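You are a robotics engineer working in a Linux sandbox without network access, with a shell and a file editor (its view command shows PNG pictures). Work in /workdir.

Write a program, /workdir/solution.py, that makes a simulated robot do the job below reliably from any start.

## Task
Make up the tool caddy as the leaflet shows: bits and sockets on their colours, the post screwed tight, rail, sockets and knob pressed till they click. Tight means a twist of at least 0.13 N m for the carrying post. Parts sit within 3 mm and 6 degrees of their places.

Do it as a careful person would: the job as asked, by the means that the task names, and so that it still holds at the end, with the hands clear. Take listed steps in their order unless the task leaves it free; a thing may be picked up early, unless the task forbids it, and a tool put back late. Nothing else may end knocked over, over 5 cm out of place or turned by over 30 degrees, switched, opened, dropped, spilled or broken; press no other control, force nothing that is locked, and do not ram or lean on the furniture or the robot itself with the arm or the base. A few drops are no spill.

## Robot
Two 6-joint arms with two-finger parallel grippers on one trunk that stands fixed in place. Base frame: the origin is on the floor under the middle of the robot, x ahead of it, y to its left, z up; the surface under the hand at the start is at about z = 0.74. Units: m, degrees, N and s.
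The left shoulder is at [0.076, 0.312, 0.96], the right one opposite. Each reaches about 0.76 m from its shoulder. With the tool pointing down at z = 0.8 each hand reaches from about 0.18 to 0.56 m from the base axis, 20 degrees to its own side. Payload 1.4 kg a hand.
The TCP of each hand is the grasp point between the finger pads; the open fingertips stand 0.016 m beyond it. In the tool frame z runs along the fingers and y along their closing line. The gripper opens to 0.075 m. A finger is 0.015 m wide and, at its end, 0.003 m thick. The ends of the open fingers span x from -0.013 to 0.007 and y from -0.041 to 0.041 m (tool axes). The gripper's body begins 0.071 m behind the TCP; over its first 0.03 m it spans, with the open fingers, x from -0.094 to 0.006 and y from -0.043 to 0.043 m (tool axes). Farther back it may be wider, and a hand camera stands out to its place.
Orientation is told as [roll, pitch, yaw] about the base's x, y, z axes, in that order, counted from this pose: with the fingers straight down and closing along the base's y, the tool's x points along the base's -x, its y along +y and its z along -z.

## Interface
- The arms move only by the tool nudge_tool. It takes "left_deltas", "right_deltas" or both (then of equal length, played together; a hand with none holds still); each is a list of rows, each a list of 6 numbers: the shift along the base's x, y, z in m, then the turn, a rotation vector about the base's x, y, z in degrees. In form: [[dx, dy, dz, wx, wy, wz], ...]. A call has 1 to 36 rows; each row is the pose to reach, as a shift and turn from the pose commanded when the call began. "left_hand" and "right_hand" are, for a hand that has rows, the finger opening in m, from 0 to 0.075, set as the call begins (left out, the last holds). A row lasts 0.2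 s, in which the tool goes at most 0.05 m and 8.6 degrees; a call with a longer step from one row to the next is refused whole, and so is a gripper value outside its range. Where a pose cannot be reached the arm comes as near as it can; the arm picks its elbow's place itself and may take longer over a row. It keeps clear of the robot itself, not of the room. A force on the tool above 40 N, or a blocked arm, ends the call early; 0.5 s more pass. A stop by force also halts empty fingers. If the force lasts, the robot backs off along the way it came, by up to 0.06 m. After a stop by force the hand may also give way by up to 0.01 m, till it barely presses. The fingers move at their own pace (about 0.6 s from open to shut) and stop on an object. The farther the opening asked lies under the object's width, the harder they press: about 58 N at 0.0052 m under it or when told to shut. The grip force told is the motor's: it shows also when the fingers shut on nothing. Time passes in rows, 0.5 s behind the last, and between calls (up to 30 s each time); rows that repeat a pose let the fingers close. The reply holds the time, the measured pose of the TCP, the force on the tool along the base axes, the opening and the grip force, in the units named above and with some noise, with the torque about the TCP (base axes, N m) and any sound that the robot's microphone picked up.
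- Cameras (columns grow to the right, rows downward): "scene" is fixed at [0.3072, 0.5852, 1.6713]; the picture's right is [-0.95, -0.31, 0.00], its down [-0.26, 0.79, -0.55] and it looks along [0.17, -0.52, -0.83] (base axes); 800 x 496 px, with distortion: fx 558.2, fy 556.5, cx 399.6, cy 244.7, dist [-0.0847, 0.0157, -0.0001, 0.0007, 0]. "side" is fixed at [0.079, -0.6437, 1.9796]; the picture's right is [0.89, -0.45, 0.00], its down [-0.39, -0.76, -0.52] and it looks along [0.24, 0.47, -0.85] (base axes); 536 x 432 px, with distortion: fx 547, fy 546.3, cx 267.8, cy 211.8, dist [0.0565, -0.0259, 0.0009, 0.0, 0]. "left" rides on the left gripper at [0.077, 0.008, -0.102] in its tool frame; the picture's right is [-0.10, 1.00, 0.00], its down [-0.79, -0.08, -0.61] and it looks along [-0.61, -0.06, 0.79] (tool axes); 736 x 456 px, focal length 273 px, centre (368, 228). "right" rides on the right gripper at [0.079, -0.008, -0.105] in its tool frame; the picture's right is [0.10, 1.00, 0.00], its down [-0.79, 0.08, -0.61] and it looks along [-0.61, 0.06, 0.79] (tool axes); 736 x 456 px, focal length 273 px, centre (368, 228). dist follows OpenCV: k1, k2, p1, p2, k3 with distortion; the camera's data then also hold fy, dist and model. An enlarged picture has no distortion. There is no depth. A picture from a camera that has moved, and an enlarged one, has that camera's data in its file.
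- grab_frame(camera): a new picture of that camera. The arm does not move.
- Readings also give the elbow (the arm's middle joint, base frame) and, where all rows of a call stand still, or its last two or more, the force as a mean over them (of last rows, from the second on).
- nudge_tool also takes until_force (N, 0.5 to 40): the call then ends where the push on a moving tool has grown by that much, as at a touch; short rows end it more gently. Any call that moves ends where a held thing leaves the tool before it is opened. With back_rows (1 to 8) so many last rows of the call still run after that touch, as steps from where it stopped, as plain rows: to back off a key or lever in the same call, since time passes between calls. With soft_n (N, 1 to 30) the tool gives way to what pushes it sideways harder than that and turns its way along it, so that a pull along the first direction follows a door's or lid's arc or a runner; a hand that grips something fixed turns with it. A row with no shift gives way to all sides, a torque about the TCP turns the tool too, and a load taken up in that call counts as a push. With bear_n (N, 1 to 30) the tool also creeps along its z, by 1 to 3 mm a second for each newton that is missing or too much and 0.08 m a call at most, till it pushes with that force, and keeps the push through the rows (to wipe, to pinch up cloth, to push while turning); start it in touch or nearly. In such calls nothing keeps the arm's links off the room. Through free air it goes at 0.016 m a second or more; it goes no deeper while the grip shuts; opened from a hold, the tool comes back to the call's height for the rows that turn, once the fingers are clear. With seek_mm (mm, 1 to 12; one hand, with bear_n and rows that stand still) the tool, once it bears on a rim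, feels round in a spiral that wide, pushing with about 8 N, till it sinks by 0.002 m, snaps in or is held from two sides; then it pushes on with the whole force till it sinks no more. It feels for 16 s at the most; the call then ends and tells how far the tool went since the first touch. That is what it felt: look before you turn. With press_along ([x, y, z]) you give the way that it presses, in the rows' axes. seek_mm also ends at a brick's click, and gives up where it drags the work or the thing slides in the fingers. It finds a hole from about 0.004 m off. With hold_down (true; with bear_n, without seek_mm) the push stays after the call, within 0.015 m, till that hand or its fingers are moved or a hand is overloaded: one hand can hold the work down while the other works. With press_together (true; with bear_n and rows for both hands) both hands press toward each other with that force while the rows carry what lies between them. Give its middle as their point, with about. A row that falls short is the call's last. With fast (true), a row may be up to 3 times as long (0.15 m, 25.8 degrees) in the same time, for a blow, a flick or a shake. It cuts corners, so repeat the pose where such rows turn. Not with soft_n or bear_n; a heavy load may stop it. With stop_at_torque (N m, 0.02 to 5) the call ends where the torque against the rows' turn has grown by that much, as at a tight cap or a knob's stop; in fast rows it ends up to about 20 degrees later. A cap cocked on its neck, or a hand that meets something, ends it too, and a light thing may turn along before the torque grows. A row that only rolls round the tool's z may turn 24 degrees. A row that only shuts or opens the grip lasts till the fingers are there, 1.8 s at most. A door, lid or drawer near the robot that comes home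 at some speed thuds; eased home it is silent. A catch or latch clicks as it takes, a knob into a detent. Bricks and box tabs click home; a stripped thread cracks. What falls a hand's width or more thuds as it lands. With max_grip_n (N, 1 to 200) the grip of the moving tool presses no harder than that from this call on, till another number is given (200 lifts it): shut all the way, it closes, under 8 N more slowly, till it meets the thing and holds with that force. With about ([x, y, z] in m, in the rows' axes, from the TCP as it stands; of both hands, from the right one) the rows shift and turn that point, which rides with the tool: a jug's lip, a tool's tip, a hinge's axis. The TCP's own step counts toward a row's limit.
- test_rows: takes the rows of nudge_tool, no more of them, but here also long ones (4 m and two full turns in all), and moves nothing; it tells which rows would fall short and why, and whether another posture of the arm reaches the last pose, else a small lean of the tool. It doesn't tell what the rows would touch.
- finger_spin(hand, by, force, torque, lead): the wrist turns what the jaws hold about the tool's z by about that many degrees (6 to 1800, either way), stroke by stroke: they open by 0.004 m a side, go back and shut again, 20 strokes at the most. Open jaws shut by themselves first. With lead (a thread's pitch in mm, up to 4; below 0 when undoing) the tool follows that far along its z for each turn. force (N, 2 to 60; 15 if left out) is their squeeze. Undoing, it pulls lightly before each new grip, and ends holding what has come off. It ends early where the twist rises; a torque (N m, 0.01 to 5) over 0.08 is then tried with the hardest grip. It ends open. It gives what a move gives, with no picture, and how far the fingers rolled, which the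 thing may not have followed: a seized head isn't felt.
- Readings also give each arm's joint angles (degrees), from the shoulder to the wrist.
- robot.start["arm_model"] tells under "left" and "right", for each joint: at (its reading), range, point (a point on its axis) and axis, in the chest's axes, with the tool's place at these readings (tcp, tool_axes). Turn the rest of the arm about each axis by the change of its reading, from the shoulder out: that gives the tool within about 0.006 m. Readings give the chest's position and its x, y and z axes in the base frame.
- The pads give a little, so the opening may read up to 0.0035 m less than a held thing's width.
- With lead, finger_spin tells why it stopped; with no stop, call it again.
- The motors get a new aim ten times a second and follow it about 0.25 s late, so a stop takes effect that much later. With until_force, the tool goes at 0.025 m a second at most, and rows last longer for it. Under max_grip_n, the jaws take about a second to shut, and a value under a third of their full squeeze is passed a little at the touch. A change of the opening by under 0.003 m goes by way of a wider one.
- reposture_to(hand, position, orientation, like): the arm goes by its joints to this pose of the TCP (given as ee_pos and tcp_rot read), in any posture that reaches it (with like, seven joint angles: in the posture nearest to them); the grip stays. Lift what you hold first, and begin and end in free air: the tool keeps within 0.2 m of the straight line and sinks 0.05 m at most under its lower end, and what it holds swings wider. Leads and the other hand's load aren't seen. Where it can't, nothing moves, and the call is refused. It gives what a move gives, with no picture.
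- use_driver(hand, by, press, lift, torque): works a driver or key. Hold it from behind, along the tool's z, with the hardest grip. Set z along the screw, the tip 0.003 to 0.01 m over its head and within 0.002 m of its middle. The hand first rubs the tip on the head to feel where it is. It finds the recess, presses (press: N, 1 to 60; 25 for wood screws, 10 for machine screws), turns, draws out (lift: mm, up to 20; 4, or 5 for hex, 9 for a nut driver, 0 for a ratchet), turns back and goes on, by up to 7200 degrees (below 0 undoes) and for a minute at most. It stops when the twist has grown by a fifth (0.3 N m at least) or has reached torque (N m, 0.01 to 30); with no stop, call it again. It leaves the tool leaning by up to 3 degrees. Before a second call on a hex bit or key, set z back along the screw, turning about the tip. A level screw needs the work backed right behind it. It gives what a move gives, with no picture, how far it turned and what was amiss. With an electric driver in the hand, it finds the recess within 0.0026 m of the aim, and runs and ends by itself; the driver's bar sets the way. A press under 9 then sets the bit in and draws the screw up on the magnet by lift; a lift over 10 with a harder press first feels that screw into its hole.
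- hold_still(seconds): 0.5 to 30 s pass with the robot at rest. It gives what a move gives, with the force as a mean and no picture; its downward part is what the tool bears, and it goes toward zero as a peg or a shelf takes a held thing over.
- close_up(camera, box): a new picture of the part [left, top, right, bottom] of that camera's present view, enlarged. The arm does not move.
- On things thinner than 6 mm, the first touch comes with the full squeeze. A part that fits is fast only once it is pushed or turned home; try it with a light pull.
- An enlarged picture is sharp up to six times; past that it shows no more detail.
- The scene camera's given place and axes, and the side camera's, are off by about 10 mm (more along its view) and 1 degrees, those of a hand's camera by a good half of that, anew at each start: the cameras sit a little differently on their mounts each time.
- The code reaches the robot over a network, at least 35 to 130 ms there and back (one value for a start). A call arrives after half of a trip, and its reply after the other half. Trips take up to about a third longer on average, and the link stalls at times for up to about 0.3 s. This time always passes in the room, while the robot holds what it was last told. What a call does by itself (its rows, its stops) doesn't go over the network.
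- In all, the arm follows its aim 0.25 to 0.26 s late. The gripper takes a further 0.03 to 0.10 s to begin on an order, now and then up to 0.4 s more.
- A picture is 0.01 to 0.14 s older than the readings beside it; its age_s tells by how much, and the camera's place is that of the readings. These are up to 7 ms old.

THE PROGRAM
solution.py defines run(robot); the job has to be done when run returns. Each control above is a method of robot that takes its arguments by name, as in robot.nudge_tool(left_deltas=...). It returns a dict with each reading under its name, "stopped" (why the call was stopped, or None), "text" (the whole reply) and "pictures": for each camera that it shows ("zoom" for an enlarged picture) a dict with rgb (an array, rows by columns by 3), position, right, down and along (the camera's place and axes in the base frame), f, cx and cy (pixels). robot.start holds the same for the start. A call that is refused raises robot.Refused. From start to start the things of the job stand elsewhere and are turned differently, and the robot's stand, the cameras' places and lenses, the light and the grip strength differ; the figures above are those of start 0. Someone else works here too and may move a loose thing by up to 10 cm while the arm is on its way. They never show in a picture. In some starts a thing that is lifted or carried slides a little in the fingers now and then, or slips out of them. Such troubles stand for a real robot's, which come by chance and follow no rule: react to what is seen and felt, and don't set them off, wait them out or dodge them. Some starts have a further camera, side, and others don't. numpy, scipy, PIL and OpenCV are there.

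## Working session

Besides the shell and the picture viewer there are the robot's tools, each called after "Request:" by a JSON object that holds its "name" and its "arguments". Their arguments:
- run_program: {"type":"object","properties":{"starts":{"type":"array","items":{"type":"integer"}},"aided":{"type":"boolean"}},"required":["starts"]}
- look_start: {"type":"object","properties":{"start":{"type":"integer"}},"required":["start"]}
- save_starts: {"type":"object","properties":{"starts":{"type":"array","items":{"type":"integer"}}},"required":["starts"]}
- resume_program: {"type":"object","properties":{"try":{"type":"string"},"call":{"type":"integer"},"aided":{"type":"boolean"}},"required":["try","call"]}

Start 0 reads:
clock: 0.0
left_ee_pos: [0.2563, 0.4726, 1.0078]
left_tcp_rot: [0.9, -0.1, 0.2]
left_wrist_force: [-0.1, 0.4, -0.5]
left_wrist_torque: [0.02, 0.0, 0.01]
left_opening: 0.075
left_grasp_force: 0.1
left_joint angles: [-35.4, 4.9, 0.0, 93.2, 81.4, 90.7, -35.2]
left_elbow: [0.095, 0.3262, 1.2239]
right_ee_pos: [0.3139, -0.1127, 0.9594]
right_tcp_rot: [0.1, 0.1, 0.1]
right_wrist_force: [0.6, 0.5, 0.3]
right_wrist_torque: [0.01, -0.01, -0.01]
right_opening: 0.0751
right_grasp_force: 0.1
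right_joint angles: [32.1, 17.7, 0.0, 88.8, 73.6, 89.8, 31.9]
right_elbow: [0.1464, -0.2484, 1.2109]
chest position: [0.0001, 0.0, 0.96]
chest axes: [[1.0, -0.0004, 0.0], [0.0004, 1.0, 0.0], [0.0, 0.0, 1.0]]
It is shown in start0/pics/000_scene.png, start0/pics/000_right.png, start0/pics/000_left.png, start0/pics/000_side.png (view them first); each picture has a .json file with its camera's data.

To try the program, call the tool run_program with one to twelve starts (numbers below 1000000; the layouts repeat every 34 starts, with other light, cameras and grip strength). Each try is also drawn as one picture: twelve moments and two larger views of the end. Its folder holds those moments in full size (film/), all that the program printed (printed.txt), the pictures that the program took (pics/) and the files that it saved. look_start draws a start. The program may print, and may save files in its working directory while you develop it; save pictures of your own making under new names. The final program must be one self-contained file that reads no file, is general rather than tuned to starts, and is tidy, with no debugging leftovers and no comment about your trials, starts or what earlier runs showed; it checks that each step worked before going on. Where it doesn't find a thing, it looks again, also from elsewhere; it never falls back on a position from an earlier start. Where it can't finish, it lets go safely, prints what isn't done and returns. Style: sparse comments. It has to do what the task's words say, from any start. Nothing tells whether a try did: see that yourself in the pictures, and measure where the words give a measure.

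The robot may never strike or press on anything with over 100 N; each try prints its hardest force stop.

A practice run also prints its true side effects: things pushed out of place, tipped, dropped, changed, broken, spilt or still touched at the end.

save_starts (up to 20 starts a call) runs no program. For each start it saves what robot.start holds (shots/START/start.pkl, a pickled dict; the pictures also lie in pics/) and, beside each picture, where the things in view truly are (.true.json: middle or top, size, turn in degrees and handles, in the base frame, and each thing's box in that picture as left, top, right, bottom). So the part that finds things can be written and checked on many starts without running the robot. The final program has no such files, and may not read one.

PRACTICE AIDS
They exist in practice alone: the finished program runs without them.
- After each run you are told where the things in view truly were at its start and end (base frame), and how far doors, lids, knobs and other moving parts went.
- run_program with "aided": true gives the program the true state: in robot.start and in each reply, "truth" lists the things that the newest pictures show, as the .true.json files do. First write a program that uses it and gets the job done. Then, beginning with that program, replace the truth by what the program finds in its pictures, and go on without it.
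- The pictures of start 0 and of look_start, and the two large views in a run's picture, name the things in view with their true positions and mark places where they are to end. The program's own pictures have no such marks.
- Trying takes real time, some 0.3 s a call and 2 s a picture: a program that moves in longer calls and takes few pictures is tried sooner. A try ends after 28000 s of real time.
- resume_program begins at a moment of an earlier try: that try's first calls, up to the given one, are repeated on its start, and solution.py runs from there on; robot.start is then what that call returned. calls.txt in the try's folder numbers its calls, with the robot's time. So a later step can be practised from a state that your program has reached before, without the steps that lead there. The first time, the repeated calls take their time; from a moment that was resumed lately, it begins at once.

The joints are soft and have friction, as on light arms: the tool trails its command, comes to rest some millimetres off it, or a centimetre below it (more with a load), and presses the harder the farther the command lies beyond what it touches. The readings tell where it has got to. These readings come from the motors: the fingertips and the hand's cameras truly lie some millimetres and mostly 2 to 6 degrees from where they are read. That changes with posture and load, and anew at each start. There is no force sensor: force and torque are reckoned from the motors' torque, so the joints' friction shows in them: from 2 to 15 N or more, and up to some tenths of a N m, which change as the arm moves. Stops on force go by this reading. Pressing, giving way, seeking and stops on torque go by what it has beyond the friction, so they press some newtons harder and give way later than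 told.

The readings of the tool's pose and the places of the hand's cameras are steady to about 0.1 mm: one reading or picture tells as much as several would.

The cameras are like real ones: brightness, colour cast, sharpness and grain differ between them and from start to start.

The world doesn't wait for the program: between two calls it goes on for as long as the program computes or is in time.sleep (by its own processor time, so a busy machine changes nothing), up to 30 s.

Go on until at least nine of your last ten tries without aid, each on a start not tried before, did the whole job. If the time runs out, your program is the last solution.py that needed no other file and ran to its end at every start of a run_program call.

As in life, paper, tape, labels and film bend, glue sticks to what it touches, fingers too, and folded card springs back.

```bash
cd /workdir; ls -laR . | head -50; nproc; free -g; python3 -c "import cv2, scipy, numpy; print(cv2.__version__, scipy.__version__, numpy.__version__)"; cat start0/pics/*.json
```

```text
.:
total 16
drwxr-xr-x  4 agent agent 4096 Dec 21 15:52 .
drwxr-xr-x 22 root  root  4096 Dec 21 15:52 ..
drwxr-xr-x  2 agent agent 4096 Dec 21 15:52 pics
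drwxr-xr-x  3 agent agent 4096 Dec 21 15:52 start0

./pics:
total 8
drwxr-xr-x 2 agent agent 4096 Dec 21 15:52 .
drwxr-xr-x 4 agent agent 4096 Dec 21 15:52 ..

./start0:
total 12
drwxr-xr-x 3 agent agent 4096 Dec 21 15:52 .
drwxr-xr-x 4 agent agent 4096 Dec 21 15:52 ..
drwxr-xr-x 2 agent agent 4096 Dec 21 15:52 pics

./start0/pics:
total 1808
drwxr-xr-x 2 agent agent   4096 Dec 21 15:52 .
drwxr-xr-x 3 agent agent   4096 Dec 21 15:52 ..
-rw-r--r-- 1 agent agent    198 Jan  1  1970 000_left.json
-rw-r--r-- 1 agent agent 447864 Jan  1  1970 000_left.png
-rw-r--r-- 1 agent agent    198 Jan  1  1970 000_right.json
-rw-r--r-- 1 agent agent 425806 Jan  1  1970 000_right.png
-rw-r--r-- 1 agent agent    275 Jan  1  1970 000_scene.json
-rw-r--r-- 1 agent agent 580642 Jan  1  1970 000_scene.png
-rw-r--r-- 1 agent agent    272 Jan  1  1970 000_side.json
-rw-r--r-- 1 agent agent 365088 Jan  1  1970 000_side.png
2
               total        used        free      shared  buff/cache   available
Mem:               3           0           3           0           0           3
Swap:              0           0           0
4.12.0 1.16.1 2.3.5
{"position": [0.1789, 0.4783, 1.1088], "right": [0.0933, 0.9956, 0.0134], "down": [0.7855, -0.0818, 0.6135], "along": [0.6119, -0.0467, -0.7896], "f": 272.8, "cx": 368.0, "cy": 228.0, "age_s": 0.05}{"position": [0.235, -0.121, 1.0646], "right": [-0.1006, 0.9949, -0.0002], "down": [0.7876, 0.0797, 0.6109], "along": [0.6079, 0.0612, -0.7916], "f": 272.8, "cx": 368.0, "cy": 228.0, "age_s": 0.054}{"position": [0.3072, 0.5852, 1.6713], "right": [-0.9495, -0.3136, 0.0], "down": [-0.2616, 0.792, -0.5517], "along": [0.173, -0.5239, -0.834], "f": 558.2, "cx": 399.6, "cy": 244.7, "fy": 556.5, "dist": [-0.0847, 0.0157, -0.0001, 0.0007, 0], "model": "radial", "age_s":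 0.025}{"position": [0.079, -0.6437, 1.9796], "right": [0.8917, -0.4525, 0.0], "down": [-0.3861, -0.7609, -0.5215], "along": [0.236, 0.4651, -0.8532], "f": 547.0, "cx": 267.8, "cy": 211.8, "fy": 546.3, "dist": [0.0565, -0.0259, 0.0009, 0.0, 0], "model": "radial", "age_s": 0.041}
```

View /workdir/start0/pics/000_scene.png

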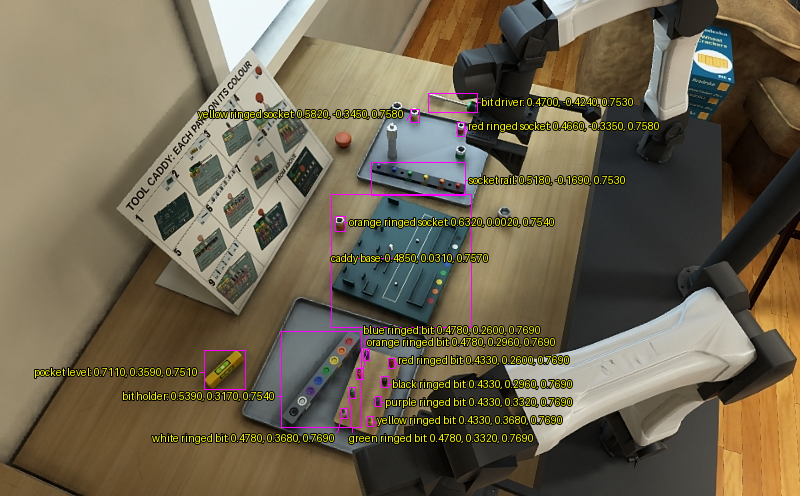

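View /workdir/start0/pics/000_right.png

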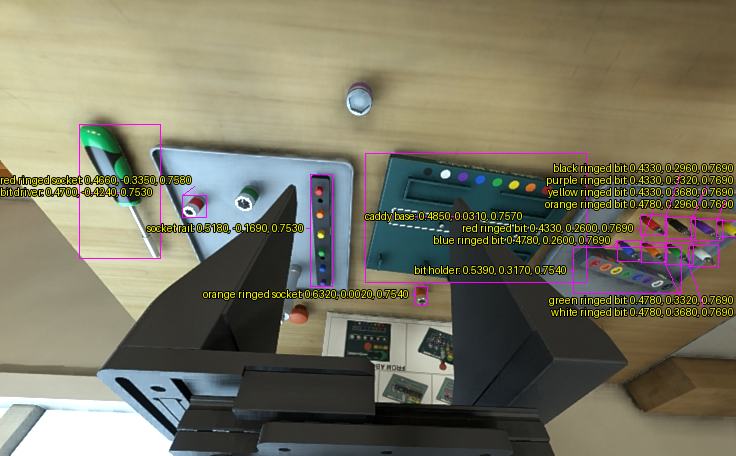

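View /workdir/start0/pics/000_left.png

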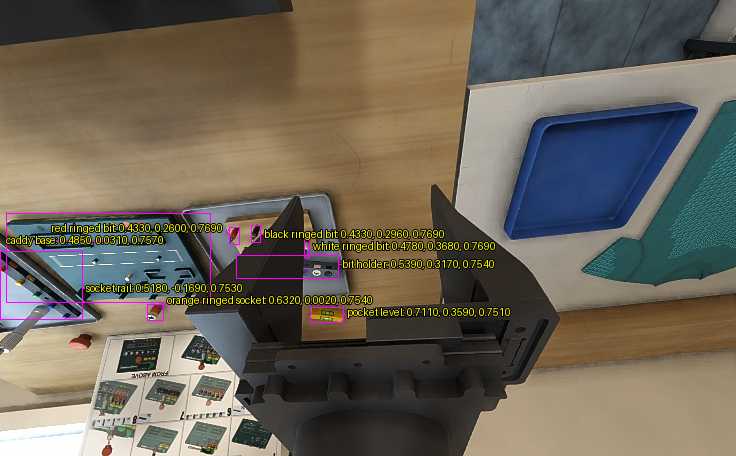

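View /workdir/start0/pics/000_side.png

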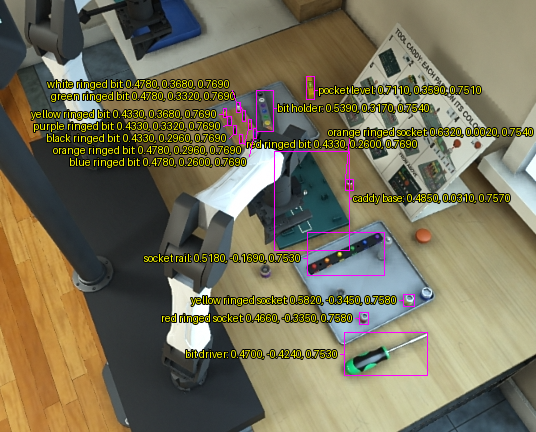

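```bash
cd /workdir; cat > solution.py <<'EOF'
import numpy as np, cv2
def run(robot):
    print(robot.start.keys())
    print(robot.start['text'])
    print(robot.start['arm_model'])
    print(robot.start.get('truth'))
    for i,b in enumerate([[110,40,350,320],[190,40,320,180],[115,130,245,270],[160,190,290,320],[230,110,340,240],[320,185,480,335],[350,85,510,215],[235,290,435,460]]):
        r=robot.close_up(camera='scene',box=b)
        print(r['text'], {k:(v if k!='rgb' else v.shape) for k,v in r['pictures']['zoom'].items()})
    r=robot.close_up(camera='side',box=[340,20,520,230])
    r=robot.close_up(camera='right',box=[360,140,580,290])
EOF
```

```text
(no output)
```

Request:
{"name": "run_program", "arguments": {"starts": [0], "aided": true}}

```text
start 0: the program ran to its end; ended at 1 s after 10 calls; force stops 0; side effects: none; picture: runs/001_start0/film.png
truly, at the start (base frame, m): caddy base middle [0.485, 0.031, 0.757], turned -95.0 degrees; bit holder middle [0.539, 0.317, 0.754], turned 74.0 degrees; red ringed bit middle [0.433, 0.26, 0.769], turned -90.0 degrees; orange ringed bit middle [0.478, 0.296, 0.769], turned -90.0 degrees; yellow ringed bit middle [0.433, 0.368, 0.769], turned -90.0 degrees; green ringed bit middle [0.478, 0.332, 0.769], turned -90.0 degrees; blue ringed bit middle [0.478, 0.26, 0.769], turned -90.0 degrees; purple ringed bit middle [0.433, 0.332, 0.769], turned -90.0 degrees; white ringed bit middle [0.478, 0.368, 0.769], turned -90.0 degrees; black ringed bit middle [0.433, 0.296, 0.769], turned -90.0 degrees; pocket level middle [0.711, 0.359, 0.751], turned 67.0 degrees; bit driver middle [0.47, -0.424, 0.753], turned -94.0 degrees; socket rail middle [0.518, -0.169, 0.753], turned 0.0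 degrees; red ringed socket middle [0.466, -0.335, 0.758], turned 93.0 degrees; orange ringed socket middle [0.632, 0.002, 0.754], turned -130.0 degrees; yellow ringed socket middle [0.582, -0.345, 0.758], turned -117.0 degrees
truly, at the end (base frame, m): caddy base middle [0.485, 0.031, 0.757], turned -95.0 degrees; bit holder middle [0.539, 0.317, 0.754], turned 74.0 degrees; red ringed bit middle [0.433, 0.26, 0.769], turned -90.0 degrees; orange ringed bit middle [0.478, 0.296, 0.769], turned -90.0 degrees; yellow ringed bit middle [0.433, 0.368, 0.769], turned -90.0 degrees; green ringed bit middle [0.478, 0.332, 0.769], turned -90.0 degrees; blue ringed bit middle [0.478, 0.26, 0.769], turned -90.0 degrees; purple ringed bit middle [0.433, 0.332, 0.769], turned -90.0 degrees; white ringed bit middle [0.478, 0.368, 0.769], turned -90.0 degrees; black ringed bit middle [0.433, 0.296, 0.769], turned -90.0 degrees; pocket level middle [0.711, 0.359, 0.751], turned 67.0 degrees; bit driver middle [0.47, -0.424, 0.753], turned -94.0 degrees; socket rail middle [0.518, -0.169, 0.753], turned 0.0 degrees; red ringed socket middle [0.466, -0.335, 0.758], turned 93.0 degrees; orange ringed socket middle [0.632, 0.002, 0.754], turned -130.0 degrees; yellow ringed socket middle [0.582, -0.345, 0.758], turned -117.0 degrees
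, 0.019, 0.028], 'yaw': -117.0, 'tilt': 0, 'foot_top_z': [0.744, 0.772]}]
1.72 times; it has an f, cx and cy of its own {'position': array([0.3072, 0.5852, 1.6713]), 'right': array([-0.9495, -0.3136,  0.    ]), 'down': array([-0.2616,  0.792 , -0.5517]), 'along': array([ 0.173 , -0.5239, -0.834 ]), 'f': 960.6, 'cx': 700.9, 'cy': 365.8, 'age_s': 0.042, 'rgb': (499, 800, 3)}
3.44 times; it has an f, cx and cy of its own {'position': array([0.3072, 0.5852, 1.6713]), 'right': array([-0.9495, -0.3136,  0.    ]), 'down': array([-0.2616,  0.792 , -0.5517]), 'along': array([ 0.173 , -0.5239, -0.834 ]), 'f': 1918.8, 'cx': 906.2, 'cy': 722.8, 'age_s': 0.045, 'rgb': (499, 800, 3)}
3.46 times; it has an f, cx and cy of its own {'position': array([0.3072, 0.5852, 1.6713]), 'right': array([-0.9495, -0.3136,  0.    ]), 'down': array([-0.2616,  0.792 , -0.5517]), 'along': array([ 0.173 , -0.5239, -0.834 ]), 'f': 1933.8, 'cx': 1176.1, 'cy': 408.9, 'age_s': 0.036, 'rgb': (499, 800, 3)}
3.76 times; it has an f, cx and cy of its own {'position': array([0.3072, 0.5852, 1.6713]), 'right': array([-0.9495, -0.3136,  0.    ]), 'down': array([-0.2616,  0.792 , -0.5517]), 'along': array([ 0.173 , -0.5239, -0.834 ]), 'f': 2100.8, 'cx': 1066.1, 'cy': 209.8, 'age_s': 0.039, 'rgb': (499, 800, 3)}
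3.78 times; it has an f, cx and cy of its own {'position': array([0.3072, 0.5852, 1.6713]), 'right': array([-0.9495, -0.3136,  0.    ]), 'down': array([-0.2616,  0.792 , -0.5517]), 'along': array([ 0.173 , -0.5239, -0.834 ]), 'f': 2107.7, 'cx': 837.2, 'cy': 516.8, 'age_s': 0.029, 'rgb': (499, 800, 3)}
3.31 times; it has an f, cx and cy of its own {'position': array([0.3072, 0.5852, 1.6713]), 'right': array([-0.9495, -0.3136,  0.    ]), 'down': array([-0.2616,  0.792 , -0.5517]), 'along': array([ 0.173 , -0.5239, -0.834 ]), 'f': 1846.0, 'cx': 398.8, 'cy': 198.5, 'age_s': 0.043, 'rgb': (499, 800, 3)}
3.78 times; it has an f, cx and cy of its own {'position': array([0.3072, 0.5852, 1.6713]), 'right': array([-0.9495, -0.3136,  0.    ]), 'down': array([-0.2616,  0.792 , -0.5517]), 'along': array([ 0.173 , -0.5239, -0.834 ]), 'f': 2111.8, 'cx': 283.7, 'cy': 612.0, 'age_s': 0.043, 'rgb': (499, 800, 3)}
2.85 times; it has an f, cx and cy of its own {'position': array([0.3072, 0.5852, 1.6713]), 'right': array([-0.9495, -0.3136,  0.    ]), 'down': array([-0.2616,  0.792 , -0.5517]), 'along': array([ 0.173 , -0.5239, -0.834 ]), 'f': 1592.5, 'cx': 588.6, 'cy': -129.8, 'age_s': 0.024, 'rgb': (499, 800, 3)}
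```

Request:
{"name": "save_starts", "arguments": {"starts": [0,1,2,3,4,5,6,7,8,9,10,11,12,13,14,15,16,17,18,19]}}

```text
shots/0: start.pkl, pics/000_scene.true.json, pics/000_right.true.json, pics/000_left.true.json, pics/000_side.true.json
shots/1: start.pkl, pics/000_scene.true.json, pics/000_right.true.json, pics/000_left.true.json, pics/000_side.true.json
shots/2: start.pkl, pics/000_scene.true.json, pics/000_right.true.json, pics/000_left.true.json, pics/000_side.true.json
shots/3: start.pkl, pics/000_scene.true.json, pics/000_right.true.json, pics/000_left.true.json, pics/000_side.true.json
shots/4: start.pkl, pics/000_scene.true.json, pics/000_right.true.json, pics/000_left.true.json, pics/000_side.true.json
shots/5: start.pkl, pics/000_scene.true.json, pics/000_right.true.json, pics/000_left.true.json, pics/000_side.true.json
shots/6: start.pkl, pics/000_scene.true.json, pics/000_right.true.json, pics/000_left.true.json, pics/000_side.true.json
shots/7: start.pkl, pics/000_scene.true.json, pics/000_right.true.json, pics/000_left.true.json, pics/000_side.true.json
shots/8: start.pkl, pics/000_scene.true.json, pics/000_right.true.json, pics/000_left.true.json, pics/000_side.true.json
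shots/9: start.pkl, pics/000_scene.true.json, pics/000_right.true.json, pics/000_left.true.json, pics/000_side.true.json
shots/10: start.pkl, pics/000_scene.true.json, pics/000_right.true.json, pics/000_left.true.json, pics/000_side.true.json
shots/11: start.pkl, pics/000_scene.true.json, pics/000_right.true.json, pics/000_left.true.json, pics/000_side.true.json
shots/12: start.pkl, pics/000_scene.true.json, pics/000_right.true.json, pics/000_left.true.json, pics/000_side.true.json
shots/13: start.pkl, pics/000_scene.true.json, pics/000_right.true.json, pics/000_left.true.json, pics/000_side.true.json
shots/14: start.pkl, pics/000_scene.true.json, pics/000_right.true.json, pics/000_left.true.json, pics/000_side.true.json
shots/15: start.pkl, pics/000_scene.true.json, pics/000_right.true.json, pics/000_left.true.json, pics/000_side.true.json
shots/16: start.pkl, pics/000_scene.true.json, pics/000_right.true.json, pics/000_left.true.json, pics/000_side.true.json
shots/17: start.pkl, pics/000_scene.true.json, pics/000_right.true.json, pics/000_left.true.json, pics/000_side.true.json
shots/18: start.pkl, pics/000_scene.true.json, pics/000_right.true.json, pics/000_left.true.json, pics/000_side.true.json
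shots/19: start.pkl, pics/000_scene.true.json, pics/000_right.true.json, pics/000_left.true.json, pics/000_side.true.json
```

```bash
cd /workdir; ls -R runs/001_start0 shots/0; cat runs/001_start0/printed.txt | cut -c1-3500 | head -60; cat runs/001_start0/calls.txt; cat shots/0/pics/000_scene.true.json
```

```text
runs/001_start0:
calls.txt
film
film.png
pics
printed.txt
solution.py

runs/001_start0/film:
00_0s.png
01_0s.png
02_0s.png
03_0s.png
04_0s.png
05_0s.png
06_1s.png
07_1s.png
08_1s.png
09_1s.png
10_1s.png
11_1s.png

runs/001_start0/pics:
000_left.json
000_left.png
000_right.json
000_right.png
000_scene.json
000_scene.png
000_side.json
000_side.png
001_zoom.json
001_zoom.png
002_zoom.json
002_zoom.png
003_zoom.json
003_zoom.png
004_zoom.json
004_zoom.png
005_zoom.json
005_zoom.png
006_zoom.json
006_zoom.png
007_zoom.json
007_zoom.png
008_zoom.json
008_zoom.png
009_zoom.json
009_zoom.png
010_zoom.json
010_zoom.png

shots/0:
pics
start.pkl

shots/0/pics:
000_left.json
000_left.png
000_left.true.json
000_right.json
000_right.png
000_right.true.json
000_scene.json
000_scene.png
000_scene.true.json
000_side.json
000_side.png
000_side.true.json
dict_keys(['stopped', 'text', 'clock', 'left_ee_pos', 'left_tcp_rot', 'left_wrist_force', 'left_wrist_torque', 'left_opening', 'left_grasp_force', 'left_joint angles', 'left_elbow', 'right_ee_pos', 'right_tcp_rot', 'right_wrist_force', 'right_wrist_torque', 'right_opening', 'right_grasp_force', 'right_joint angles', 'right_elbow', 'chest position', 'chest axes', 'truth', 'pictures', 'arm_model'])
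clock: 0.0
left_ee_pos: [0.2563, 0.4726, 1.0078]
left_tcp_rot: [0.9, -0.1, 0.2]
left_wrist_force: [-0.1, 0.4, -0.5]
left_wrist_torque: [0.02, 0.0, 0.01]
left_opening: 0.075
left_grasp_force: 0.1
left_joint angles: [-35.4, 4.9, 0.0, 93.2, 81.4, 90.7, -35.2]
left_elbow: [0.095, 0.3262, 1.2239]
right_ee_pos: [0.3139, -0.1127, 0.9594]
right_tcp_rot: [0.1, 0.1, 0.1]
right_wrist_force: [0.6, 0.5, 0.3]
right_wrist_torque: [0.01, -0.01, -0.01]
right_opening: 0.0751
right_grasp_force: 0.1
right_joint angles: [32.1, 17.7, 0.0, 88.8, 73.6, 89.8, 31.9]
right_elbow: [0.1464, -0.2484, 1.2109]
chest position: [0.0001, 0.0, 0.96]
chest axes: [[1.0, -0.0004, 0.0], [0.0004, 1.0, 0.0], [0.0, 0.0, 1.0]]
{'left': {'at': [-35.4, 4.86, 0.0, 93.18, 81.38, 90.69, -35.17], 'range': [[-148.0, 173.0], [-88.0, 118.0], [0.0, 0.0], [2.0, 175.0], [-88.0, 88.0], [2.0, 178.0], [-118.0, 118.0]], 'point': [[0.06, 0.3, -0.0409], [0.0763, 0.3116, 0.0], [0.0763, 0.3116, 0.0], [0.0945, 0.3245, 0.2631], [0.2991, 0.4699, 0.2882], [0.3319, 0.4933, 0.2146], [0.2998, 0.4709, 0.1789]], 'axis': [[0.0, 0.0, -1.0], [-0.5793, 0.8151, 0.0], [0.0, 0.0, 0.0], [-0.5793, 0.8151, 0.0], [-0.5793, 0.8151, 0.0], [0.8151, 0.5793, 0.0102], [-0.0013, -0.0157, 0.9999]], 'slides': [False, False, False, False, False, False, False], 'tcp': [0.2559, 0.4728, 0.0479], 'tool_axes': [[-1.0, -0.004, -0.0014], [-0.0041, 0.9999, 0.0157], [0.0013, 0.0157, -0.9999]]}, 'right': {'at': [32.11, 17.73, 0.0, 88.76, 73.58, 89.82, 31.94], 'range': [[-148.0, 173.0], [-88.0, 118.0], [0.0, 0.0], [2.0, 175.0], [-88.0, 88.0], [2.0, 178.0], [-118.0, 118.0]], 'point': [[0.06, -0.3, -0.0409], [0.0769, -0.2893, 0.0], [0.0769, -0.2893, 0.0], [0.145, -0.2466, 0.2515], [0.3584, -0.1127, 0.2395], [0.3918, -0.0918, 0.1654], [0.3583, -0.1127, 0.1302]], 'axis': [[0.0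, 0.0, 1.0], [-0.5315, 0.847, 0.0], [0.0, 0.0, 0.0], [-0.5315, 0.847, 0.0], [-0.5315, 0.847, 0.0], [-0.847, -0.5315, 0.0011], [-0.0026, 0.002, -1.0]], 'slides': [False, False, False, False, False, False, False], 'tcp': [0.314, -0.1126, -0.0007], 'tool_axes': [[-1.0, -0.0029, 0.0026], [-0.0029, 1.0, 0.002], [-0.0026, 0.002, -1.0]]}}
[{'name': 'caddy base', 'centre': [0.485, 0.031, 0.757], 'size': [0.25, 0.196, 0.034], 'yaw': -95.0, 'tilt': 0, 'foot_top_z': [0.74, 0.774]}, {'name': 'bit holder', 'centre': [0.539, 0.317, 0.754], 'size': [0.19, 0.024, 0.02], 'yaw': 74.0, 'tilt': 0, 'foot_top_z': [0.744, 0.764]}, {'name': 'red ringed bit', 'centre': [0.433, 0.26, 0.769], 'size': [0.01, 0.01, 0.05], 'yaw': -90.0, 'tilt': 0, 'foot_top_z': [0.744, 0.794]}, {'name': 'orange ringed bit', 'centre': [0.478, 0.296, 0.769], 'size': [0.01, 0.01, 0.05], 'yaw': -90.0, 'tilt': 0, 'foot_top_z': [0.744, 0.794]}, {'name': 'yellow ringed bit', 'centre': [0.433, 0.368, 0.769], 'size': [0.01, 0.01, 0.05], 'yaw': -90.0, 'tilt': 0, 'foot_top_z': [0.744, 0.794]}, {'name': 'green ringed bit', 'centre': [0.478, 0.332, 0.769], 'size': [0.01, 0.01, 0.05], 'yaw': -90.0, 'tilt': 0, 'foot_top_z': [0.744, 0.794]}, {'name': 'blue ringed bit', 'centre': [0.478, 0.26, 0.769], 'size': [0.01, 0.01, 0.05], 'yaw': -90.0, 'tilt': 0, 'foot_top_z': [0.744, 0.794]}, {'name': 'purple ringed bit', 'centre': [0.433, 0.332, 0.769], 'size': [0.01, 0.01, 0.05], 'yaw': -90.0, 'tilt': 0, 'foot_top_z': [0.744, 0.794]}, {'name': 'white ringed bit', 'centre': [0.478, 0.368, 0.769], 'size': [0.01, 0.01, 0.05], 'yaw': -90.0, 'tilt': 0, 'foot_top_z': [0.744, 0.794]}, {'name': 'black ringed bit', 'centre': [0.433, 0.296, 0.769], 'size': [0.01, 0.01, 0.05], 'yaw': -90.0, 'tilt': 0, 'foot_top_z': [0.744, 0.794]}, {'name': 'pocket level',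 'centre': [0.711, 0.359, 0.751], 'size': [0.075, 0.016, 0.022], 'yaw': 67.0, 'tilt': 0, 'foot_top_z': [0.74, 0.762]}, {'name': 'bit driver', 'centre': [0.47, -0.424, 0.753], 'size': [0.035, 0.205, 0.027], 'yaw': -94.0, 'tilt': 0, 'foot_top_z': [0.74, 0.767]}, {'name': 'socket rail', 'centre': [0.518, -0.169, 0.753], 'size': [0.21, 0.024, 0.019], 'yaw': 0.0, 'tilt': 0, 'foot_top_z': [0.744, 0.763]}, {'name': 'red ringed socket', 'centre': [0.466, -0.335, 0.758], 'size': [0.017, 0.017, 0.028], 'yaw': 93.0, 'tilt': 0, 'foot_top_z': [0.744, 0.772]}, {'name': 'orange ringed socket', 'centre': [0.632, 0.002, 0.754], 'size': [0.018, 0.018, 0.028], 'yaw': -130.0, 'tilt': 0, 'foot_top_z': [0.74, 0.768]}, {'name': 'yellow ringed socket', 'centre': [0.582, -0.345, 0.758], 'size': [0.019, 0.019, 0.028], 'yaw': -117.0, 'tilt': 0, 'foot_top_z': [0.744, 0.772]}]
1.72 times; it has an f, cx and cy of its own {'position': array([0.3072, 0.5852, 1.6713]), 'right': array([-0.9495, -0.3136,  0.    ]), 'down': array([-0.2616,  0.792 , -0.5517]), 'along': array([ 0.173 , -0.5239, -0.834 ]), 'f': 960.6, 'cx': 700.9, 'cy': 365.8, 'age_s': 0.042, 'rgb': (499, 800, 3)}
3.44 times; it has an f, cx and cy of its own {'position': array([0.3072, 0.5852, 1.6713]), 'right': array([-0.9495, -0.3136,  0.    ]), 'down': array([-0.2616,  0.792 , -0.5517]), 'along': array([ 0.173 , -0.5239, -0.834 ]), 'f': 1918.8, 'cx': 906.2, 'cy': 722.8, 'age_s': 0.045, 'rgb': (499, 800, 3)}
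3.46 times; it has an f, cx and cy of its own {'position': array([0.3072, 0.5852, 1.6713]), 'right': array([-0.9495, -0.3136,  0.    ]), 'down': array([-0.2616,  0.792 , -0.5517]), 'along': array([ 0.173 , -0.5239, -0.834 ]), 'f': 1933.8, 'cx': 1176.1, 'cy': 408.9, 'age_s': 0.036, 'rgb': (499, 800, 3)}
3.76 times; it has an f, cx and cy of its own {'position': array([0.3072, 0.5852, 1.6713]), 'right': array([-0.9495, -0.3136,  0.    ]), 'down': array([-0.2616,  0.792 , -0.5517]), 'along': array([ 0.173 , -0.5239, -0.834 ]), 'f': 2100.8, 'cx': 1066.1, 'cy': 209.8, 'age_s': 0.039, 'rgb': (499, 800, 3)}
3.78 times; it has an f, cx and cy of its own {'position': array([0.3072, 0.5852, 1.6713]), 'right': array([-0.9495, -0.3136,  0.    ]), 'down': array([-0.2616,  0.792 , -0.5517]), 'along': array([ 0.173 , -0.5239, -0.834 ]), 'f': 2107.7, 'cx': 837.2, 'cy': 516.8, 'age_s': 0.029, 'rgb': (499, 800, 3)}
3.31 times; it has an f, cx and cy of its own {'position': array([0.3072, 0.5852, 1.6713]), 'right': array([-0.9495, -0.3136,  0.    ]), 'down': array([-0.2616,  0.792 , -0.5517]), 'along': array([ 0.173 , -0.5239, -0.834 ]), 'f': 1846.0, 'cx': 398.8, 'cy': 198.5, 'age_s': 0.043, 'rgb': (499, 800, 3)}
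3.78 times; it has an f, cx and cy of its own {'position': array([0.3072, 0.5852, 1.6713]), 'right': array([-0.9495, -0.3136,  0.    ]), 'down': array([-0.2616,  0.792 , -0.5517]), 'along': array([ 0.173 , -0.5239, -0.834 ]), 'f': 2111.8, 'cx': 283.7, 'cy': 612.0, 'age_s': 0.043, 'rgb': (499, 800, 3)}
2.85 times; it has an f, cx and cy of its own {'position': array([0.3072, 0.5852, 1.6713]), 'right': array([-0.9495, -0.3136,  0.    ]), 'down': array([-0.2616,  0.792 , -0.5517]), 'along': array([ 0.173 , -0.5239, -0.834 ]), 'f': 1592.5, 'cx': 588.6, 'cy': -129.8, 'age_s': 0.024, 'rgb': (499, 800, 3)}
1 0.1 s close_up
2 0.2 s close_up
3 0.3 s close_up
4 0.4 s close_up
5 0.5 s close_up
6 0.6 s close_up
7 0.7 s close_up
8 0.7 s close_up
9 0.8 s close_up
10 0.9 s close_up
{"time_s": 0.0, "things": [{"name": "caddy base", "centre": [0.485, 0.031, 0.757], "size": [0.25, 0.196, 0.034], "yaw": -95.0, "tilt": 0, "foot_top_z": [0.74, 0.774], "box": [331, 194, 471, 327]}, {"name": "bit holder", "centre": [0.539, 0.317, 0.754], "size": [0.19, 0.024, 0.02], "yaw": 74.0, "tilt": 0, "foot_top_z": [0.744, 0.764], "box": [281, 331, 361, 427]}, {"name": "red ringed bit", "centre": [0.433, 0.26, 0.769], "size": [0.01, 0.01, 0.05], "yaw": -90.0, "tilt": 0, "foot_top_z": [0.744, 0.794], "box": [388, 358, 394, 368]}, {"name": "orange ringed bit", "centre": [0.478, 0.296, 0.769], "size": [0.01, 0.01, 0.05], "yaw": -90.0, "tilt": 0, "foot_top_z": [0.744, 0.794], "box": [356, 368, 363, 379]}, {"name": "yellow ringed bit", "centre": [0.433, 0.368, 0.769], "size": [0.01, 0.01, 0.05], "yaw": -90.0, "tilt": 0, "foot_top_z": [0.744, 0.794], "box": [367, 416, 373, 426]}, {"name": "green ringed bit", "centre": [0.478, 0.332, 0.769], "size": [0.01, 0.01, 0.05], "yaw": -90.0, "tilt": 0, "foot_top_z": [0.744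, 0.794], "box": [349, 387, 355, 398]}, {"name": "blue ringed bit", "centre": [0.478, 0.26, 0.769], "size": [0.01, 0.01, 0.05], "yaw": -90.0, "tilt": 0, "foot_top_z": [0.744, 0.794], "box": [363, 349, 369, 360]}, {"name": "purple ringed bit", "centre": [0.433, 0.332, 0.769], "size": [0.01, 0.01, 0.05], "yaw": -90.0, "tilt": 0, "foot_top_z": [0.744, 0.794], "box": [375, 396, 381, 406]}, {"name": "white ringed bit", "centre": [0.478, 0.368, 0.769], "size": [0.01, 0.01, 0.05], "yaw": -90.0, "tilt": 0, "foot_top_z": [0.744, 0.794], "box": [341, 408, 347, 418]}, {"name": "black ringed bit", "centre": [0.433, 0.296, 0.769], "size": [0.01, 0.01, 0.05], "yaw": -90.0, "tilt": 0, "foot_top_z": [0.744, 0.794], "box": [381, 376, 388, 387]}, {"name": "pocket level", "centre": [0.711, 0.359, 0.751], "size": [0.075, 0.016, 0.022], "yaw": 67.0, "tilt": 0, "foot_top_z": [0.74, 0.762], "box": [204, 350, 245, 389]}, {"name": "bit driver", "centre": [0.47, -0.424, 0.753], "size": [0.035, 0.205, 0.027], "yaw": -94.0, "tilt": 0, "foot_top_z": [0.74, 0.767], "box": [428, 93, 477, 112]}, {"name": "socket rail", "centre": [0.518, -0.169, 0.753], "size": [0.21, 0.024, 0.019], "yaw": 0.0, "tilt": 0, "foot_top_z": [0.744, 0.763], "box": [371, 162, 465, 195]}, {"name": "red ringed socket", "centre": [0.466, -0.335, 0.758], "size": [0.017, 0.017, 0.028], "yaw": 93.0, "tilt": 0, "foot_top_z": [0.744, 0.772], "box": [457, 122, 464, 136]}, {"name": "orange ringed socket", "centre": [0.632, 0.002, 0.754], "size": [0.018, 0.018, 0.028], "yaw": -130.0, "tilt": 0, "foot_top_z": [0.74, 0.768], "box": [335, 216, 345, 231]}, {"name": "yellow ringed socket", "centre": [0.582, -0.345, 0.758], "size": [0.019, 0.019, 0.028], "yaw": -117.0, "tilt": 0, "foot_top_z": [0.744, 0.772], "box": [410, 109, 419, 122]}]}
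```

View /workdir/runs/001_start0/pics/001_zoom.png

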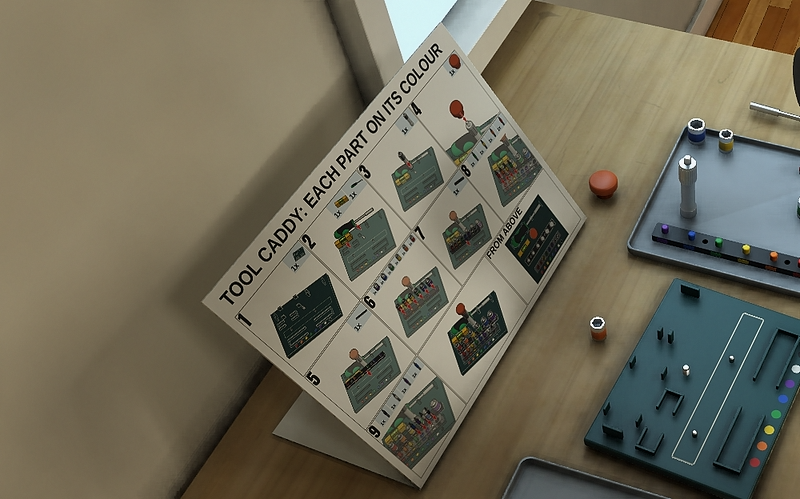

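View /workdir/runs/001_start0/pics/006_zoom.png

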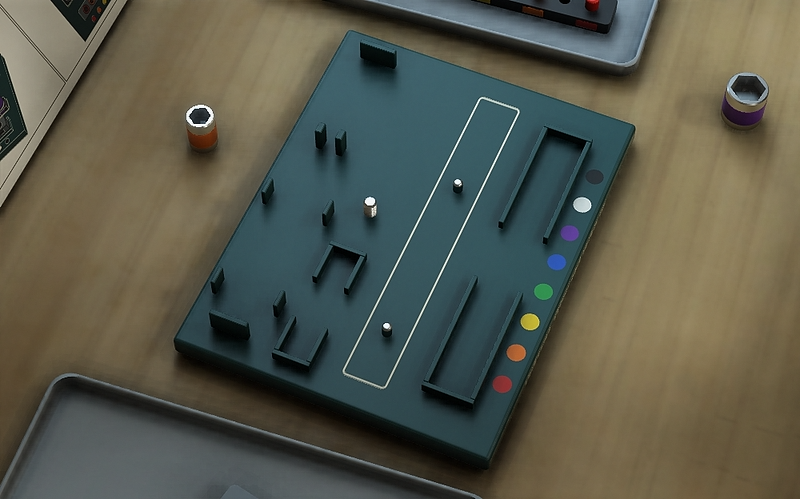

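View /workdir/runs/001_start0/pics/007_zoom.png

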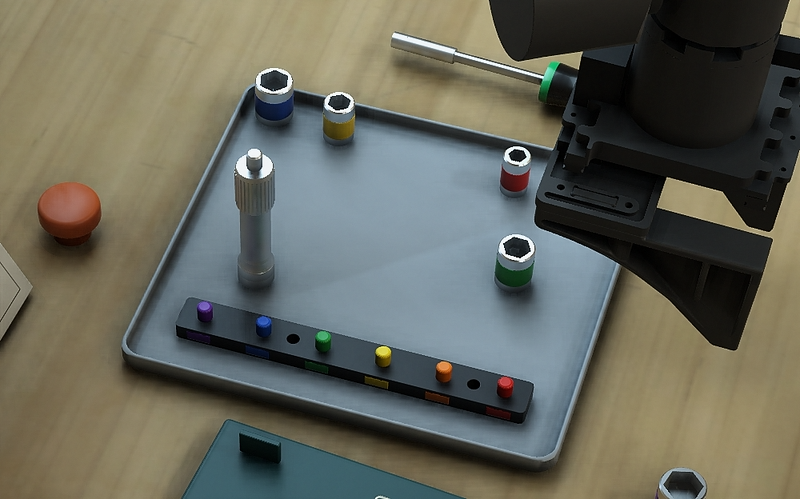

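View /workdir/runs/001_start0/pics/008_zoom.png

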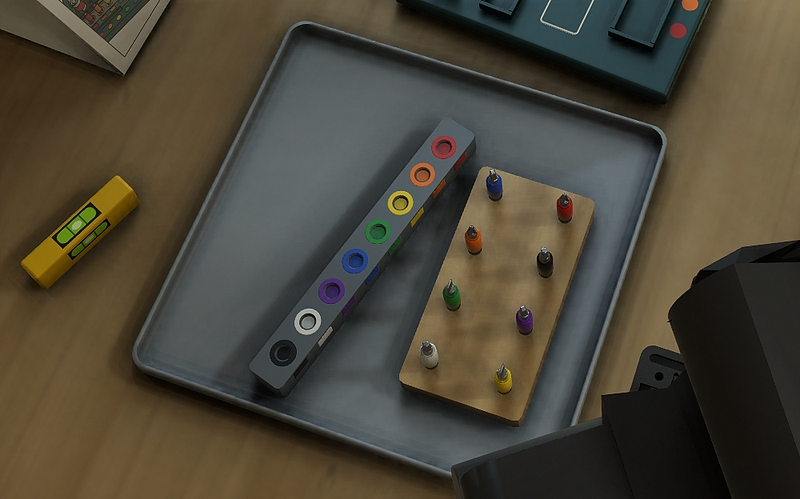

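Request:
{"name": "save_starts", "arguments": {"starts": [20,21,22,23,24,25,26,27,28,29,30,31,32,33]}}

```text
shots/20: start.pkl, pics/000_scene.true.json, pics/000_right.true.json, pics/000_left.true.json, pics/000_side.true.json
shots/21: start.pkl, pics/000_scene.true.json, pics/000_right.true.json, pics/000_left.true.json, pics/000_side.true.json
shots/22: start.pkl, pics/000_scene.true.json, pics/000_right.true.json, pics/000_left.true.json, pics/000_side.true.json
shots/23: start.pkl, pics/000_scene.true.json, pics/000_right.true.json, pics/000_left.true.json, pics/000_side.true.json
shots/24: start.pkl, pics/000_scene.true.json, pics/000_right.true.json, pics/000_left.true.json, pics/000_side.true.json
shots/25: start.pkl, pics/000_scene.true.json, pics/000_right.true.json, pics/000_left.true.json, pics/000_side.true.json
shots/26: start.pkl, pics/000_scene.true.json, pics/000_right.true.json, pics/000_left.true.json, pics/000_side.true.json
shots/27: start.pkl, pics/000_scene.true.json, pics/000_right.true.json, pics/000_left.true.json, pics/000_side.true.json
shots/28: start.pkl, pics/000_scene.true.json, pics/000_right.true.json, pics/000_left.true.json, pics/000_side.true.json
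shots/29: start.pkl, pics/000_scene.true.json, pics/000_right.true.json, pics/000_left.true.json, pics/000_side.true.json
shots/30: start.pkl, pics/000_scene.true.json, pics/000_right.true.json, pics/000_left.true.json, pics/000_side.true.json
shots/31: start.pkl, pics/000_scene.true.json, pics/000_right.true.json, pics/000_left.true.json, pics/000_side.true.json
shots/32: start.pkl, pics/000_scene.true.json, pics/000_right.true.json, pics/000_left.true.json, pics/000_side.true.json
shots/33: start.pkl, pics/000_scene.true.json, pics/000_right.true.json, pics/000_left.true.json, pics/000_side.true.json
```

```bash
cd /workdir; mkdir -p v; cat > mont.py <<'EOF'
import cv2, numpy as np, sys
def mont(files, cols, out, scale=1.0):
    ims=[cv2.imread(f) if isinstance(f,str) else f for f in files]
    h=max(i.shape[0] for i in ims); w=max(i.shape[1] for i in ims)
    rows=(len(ims)+cols-1)//cols
    M=np.zeros((rows*h,cols*w,3),np.uint8)
    for k,i in enumerate(ims):
        M[k//cols*h:k//cols*h+i.shape[0],k%cols*w:k%cols*w+i.shape[1]]=i
    if scale!=1: M=cv2.resize(M,None,fx=scale,fy=scale,interpolation=cv2.INTER_AREA)
    cv2.imwrite(out,M)
if __name__=='__main__':
    mont(sys.argv[4:],int(sys.argv[2]),sys.argv[1],float(sys.argv[3]))
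EOF
python3 mont.py v/m1.png 2 1 shots/{1,2,3,4,5,6}/pics/000_scene.png
```

```text
(no output)
```

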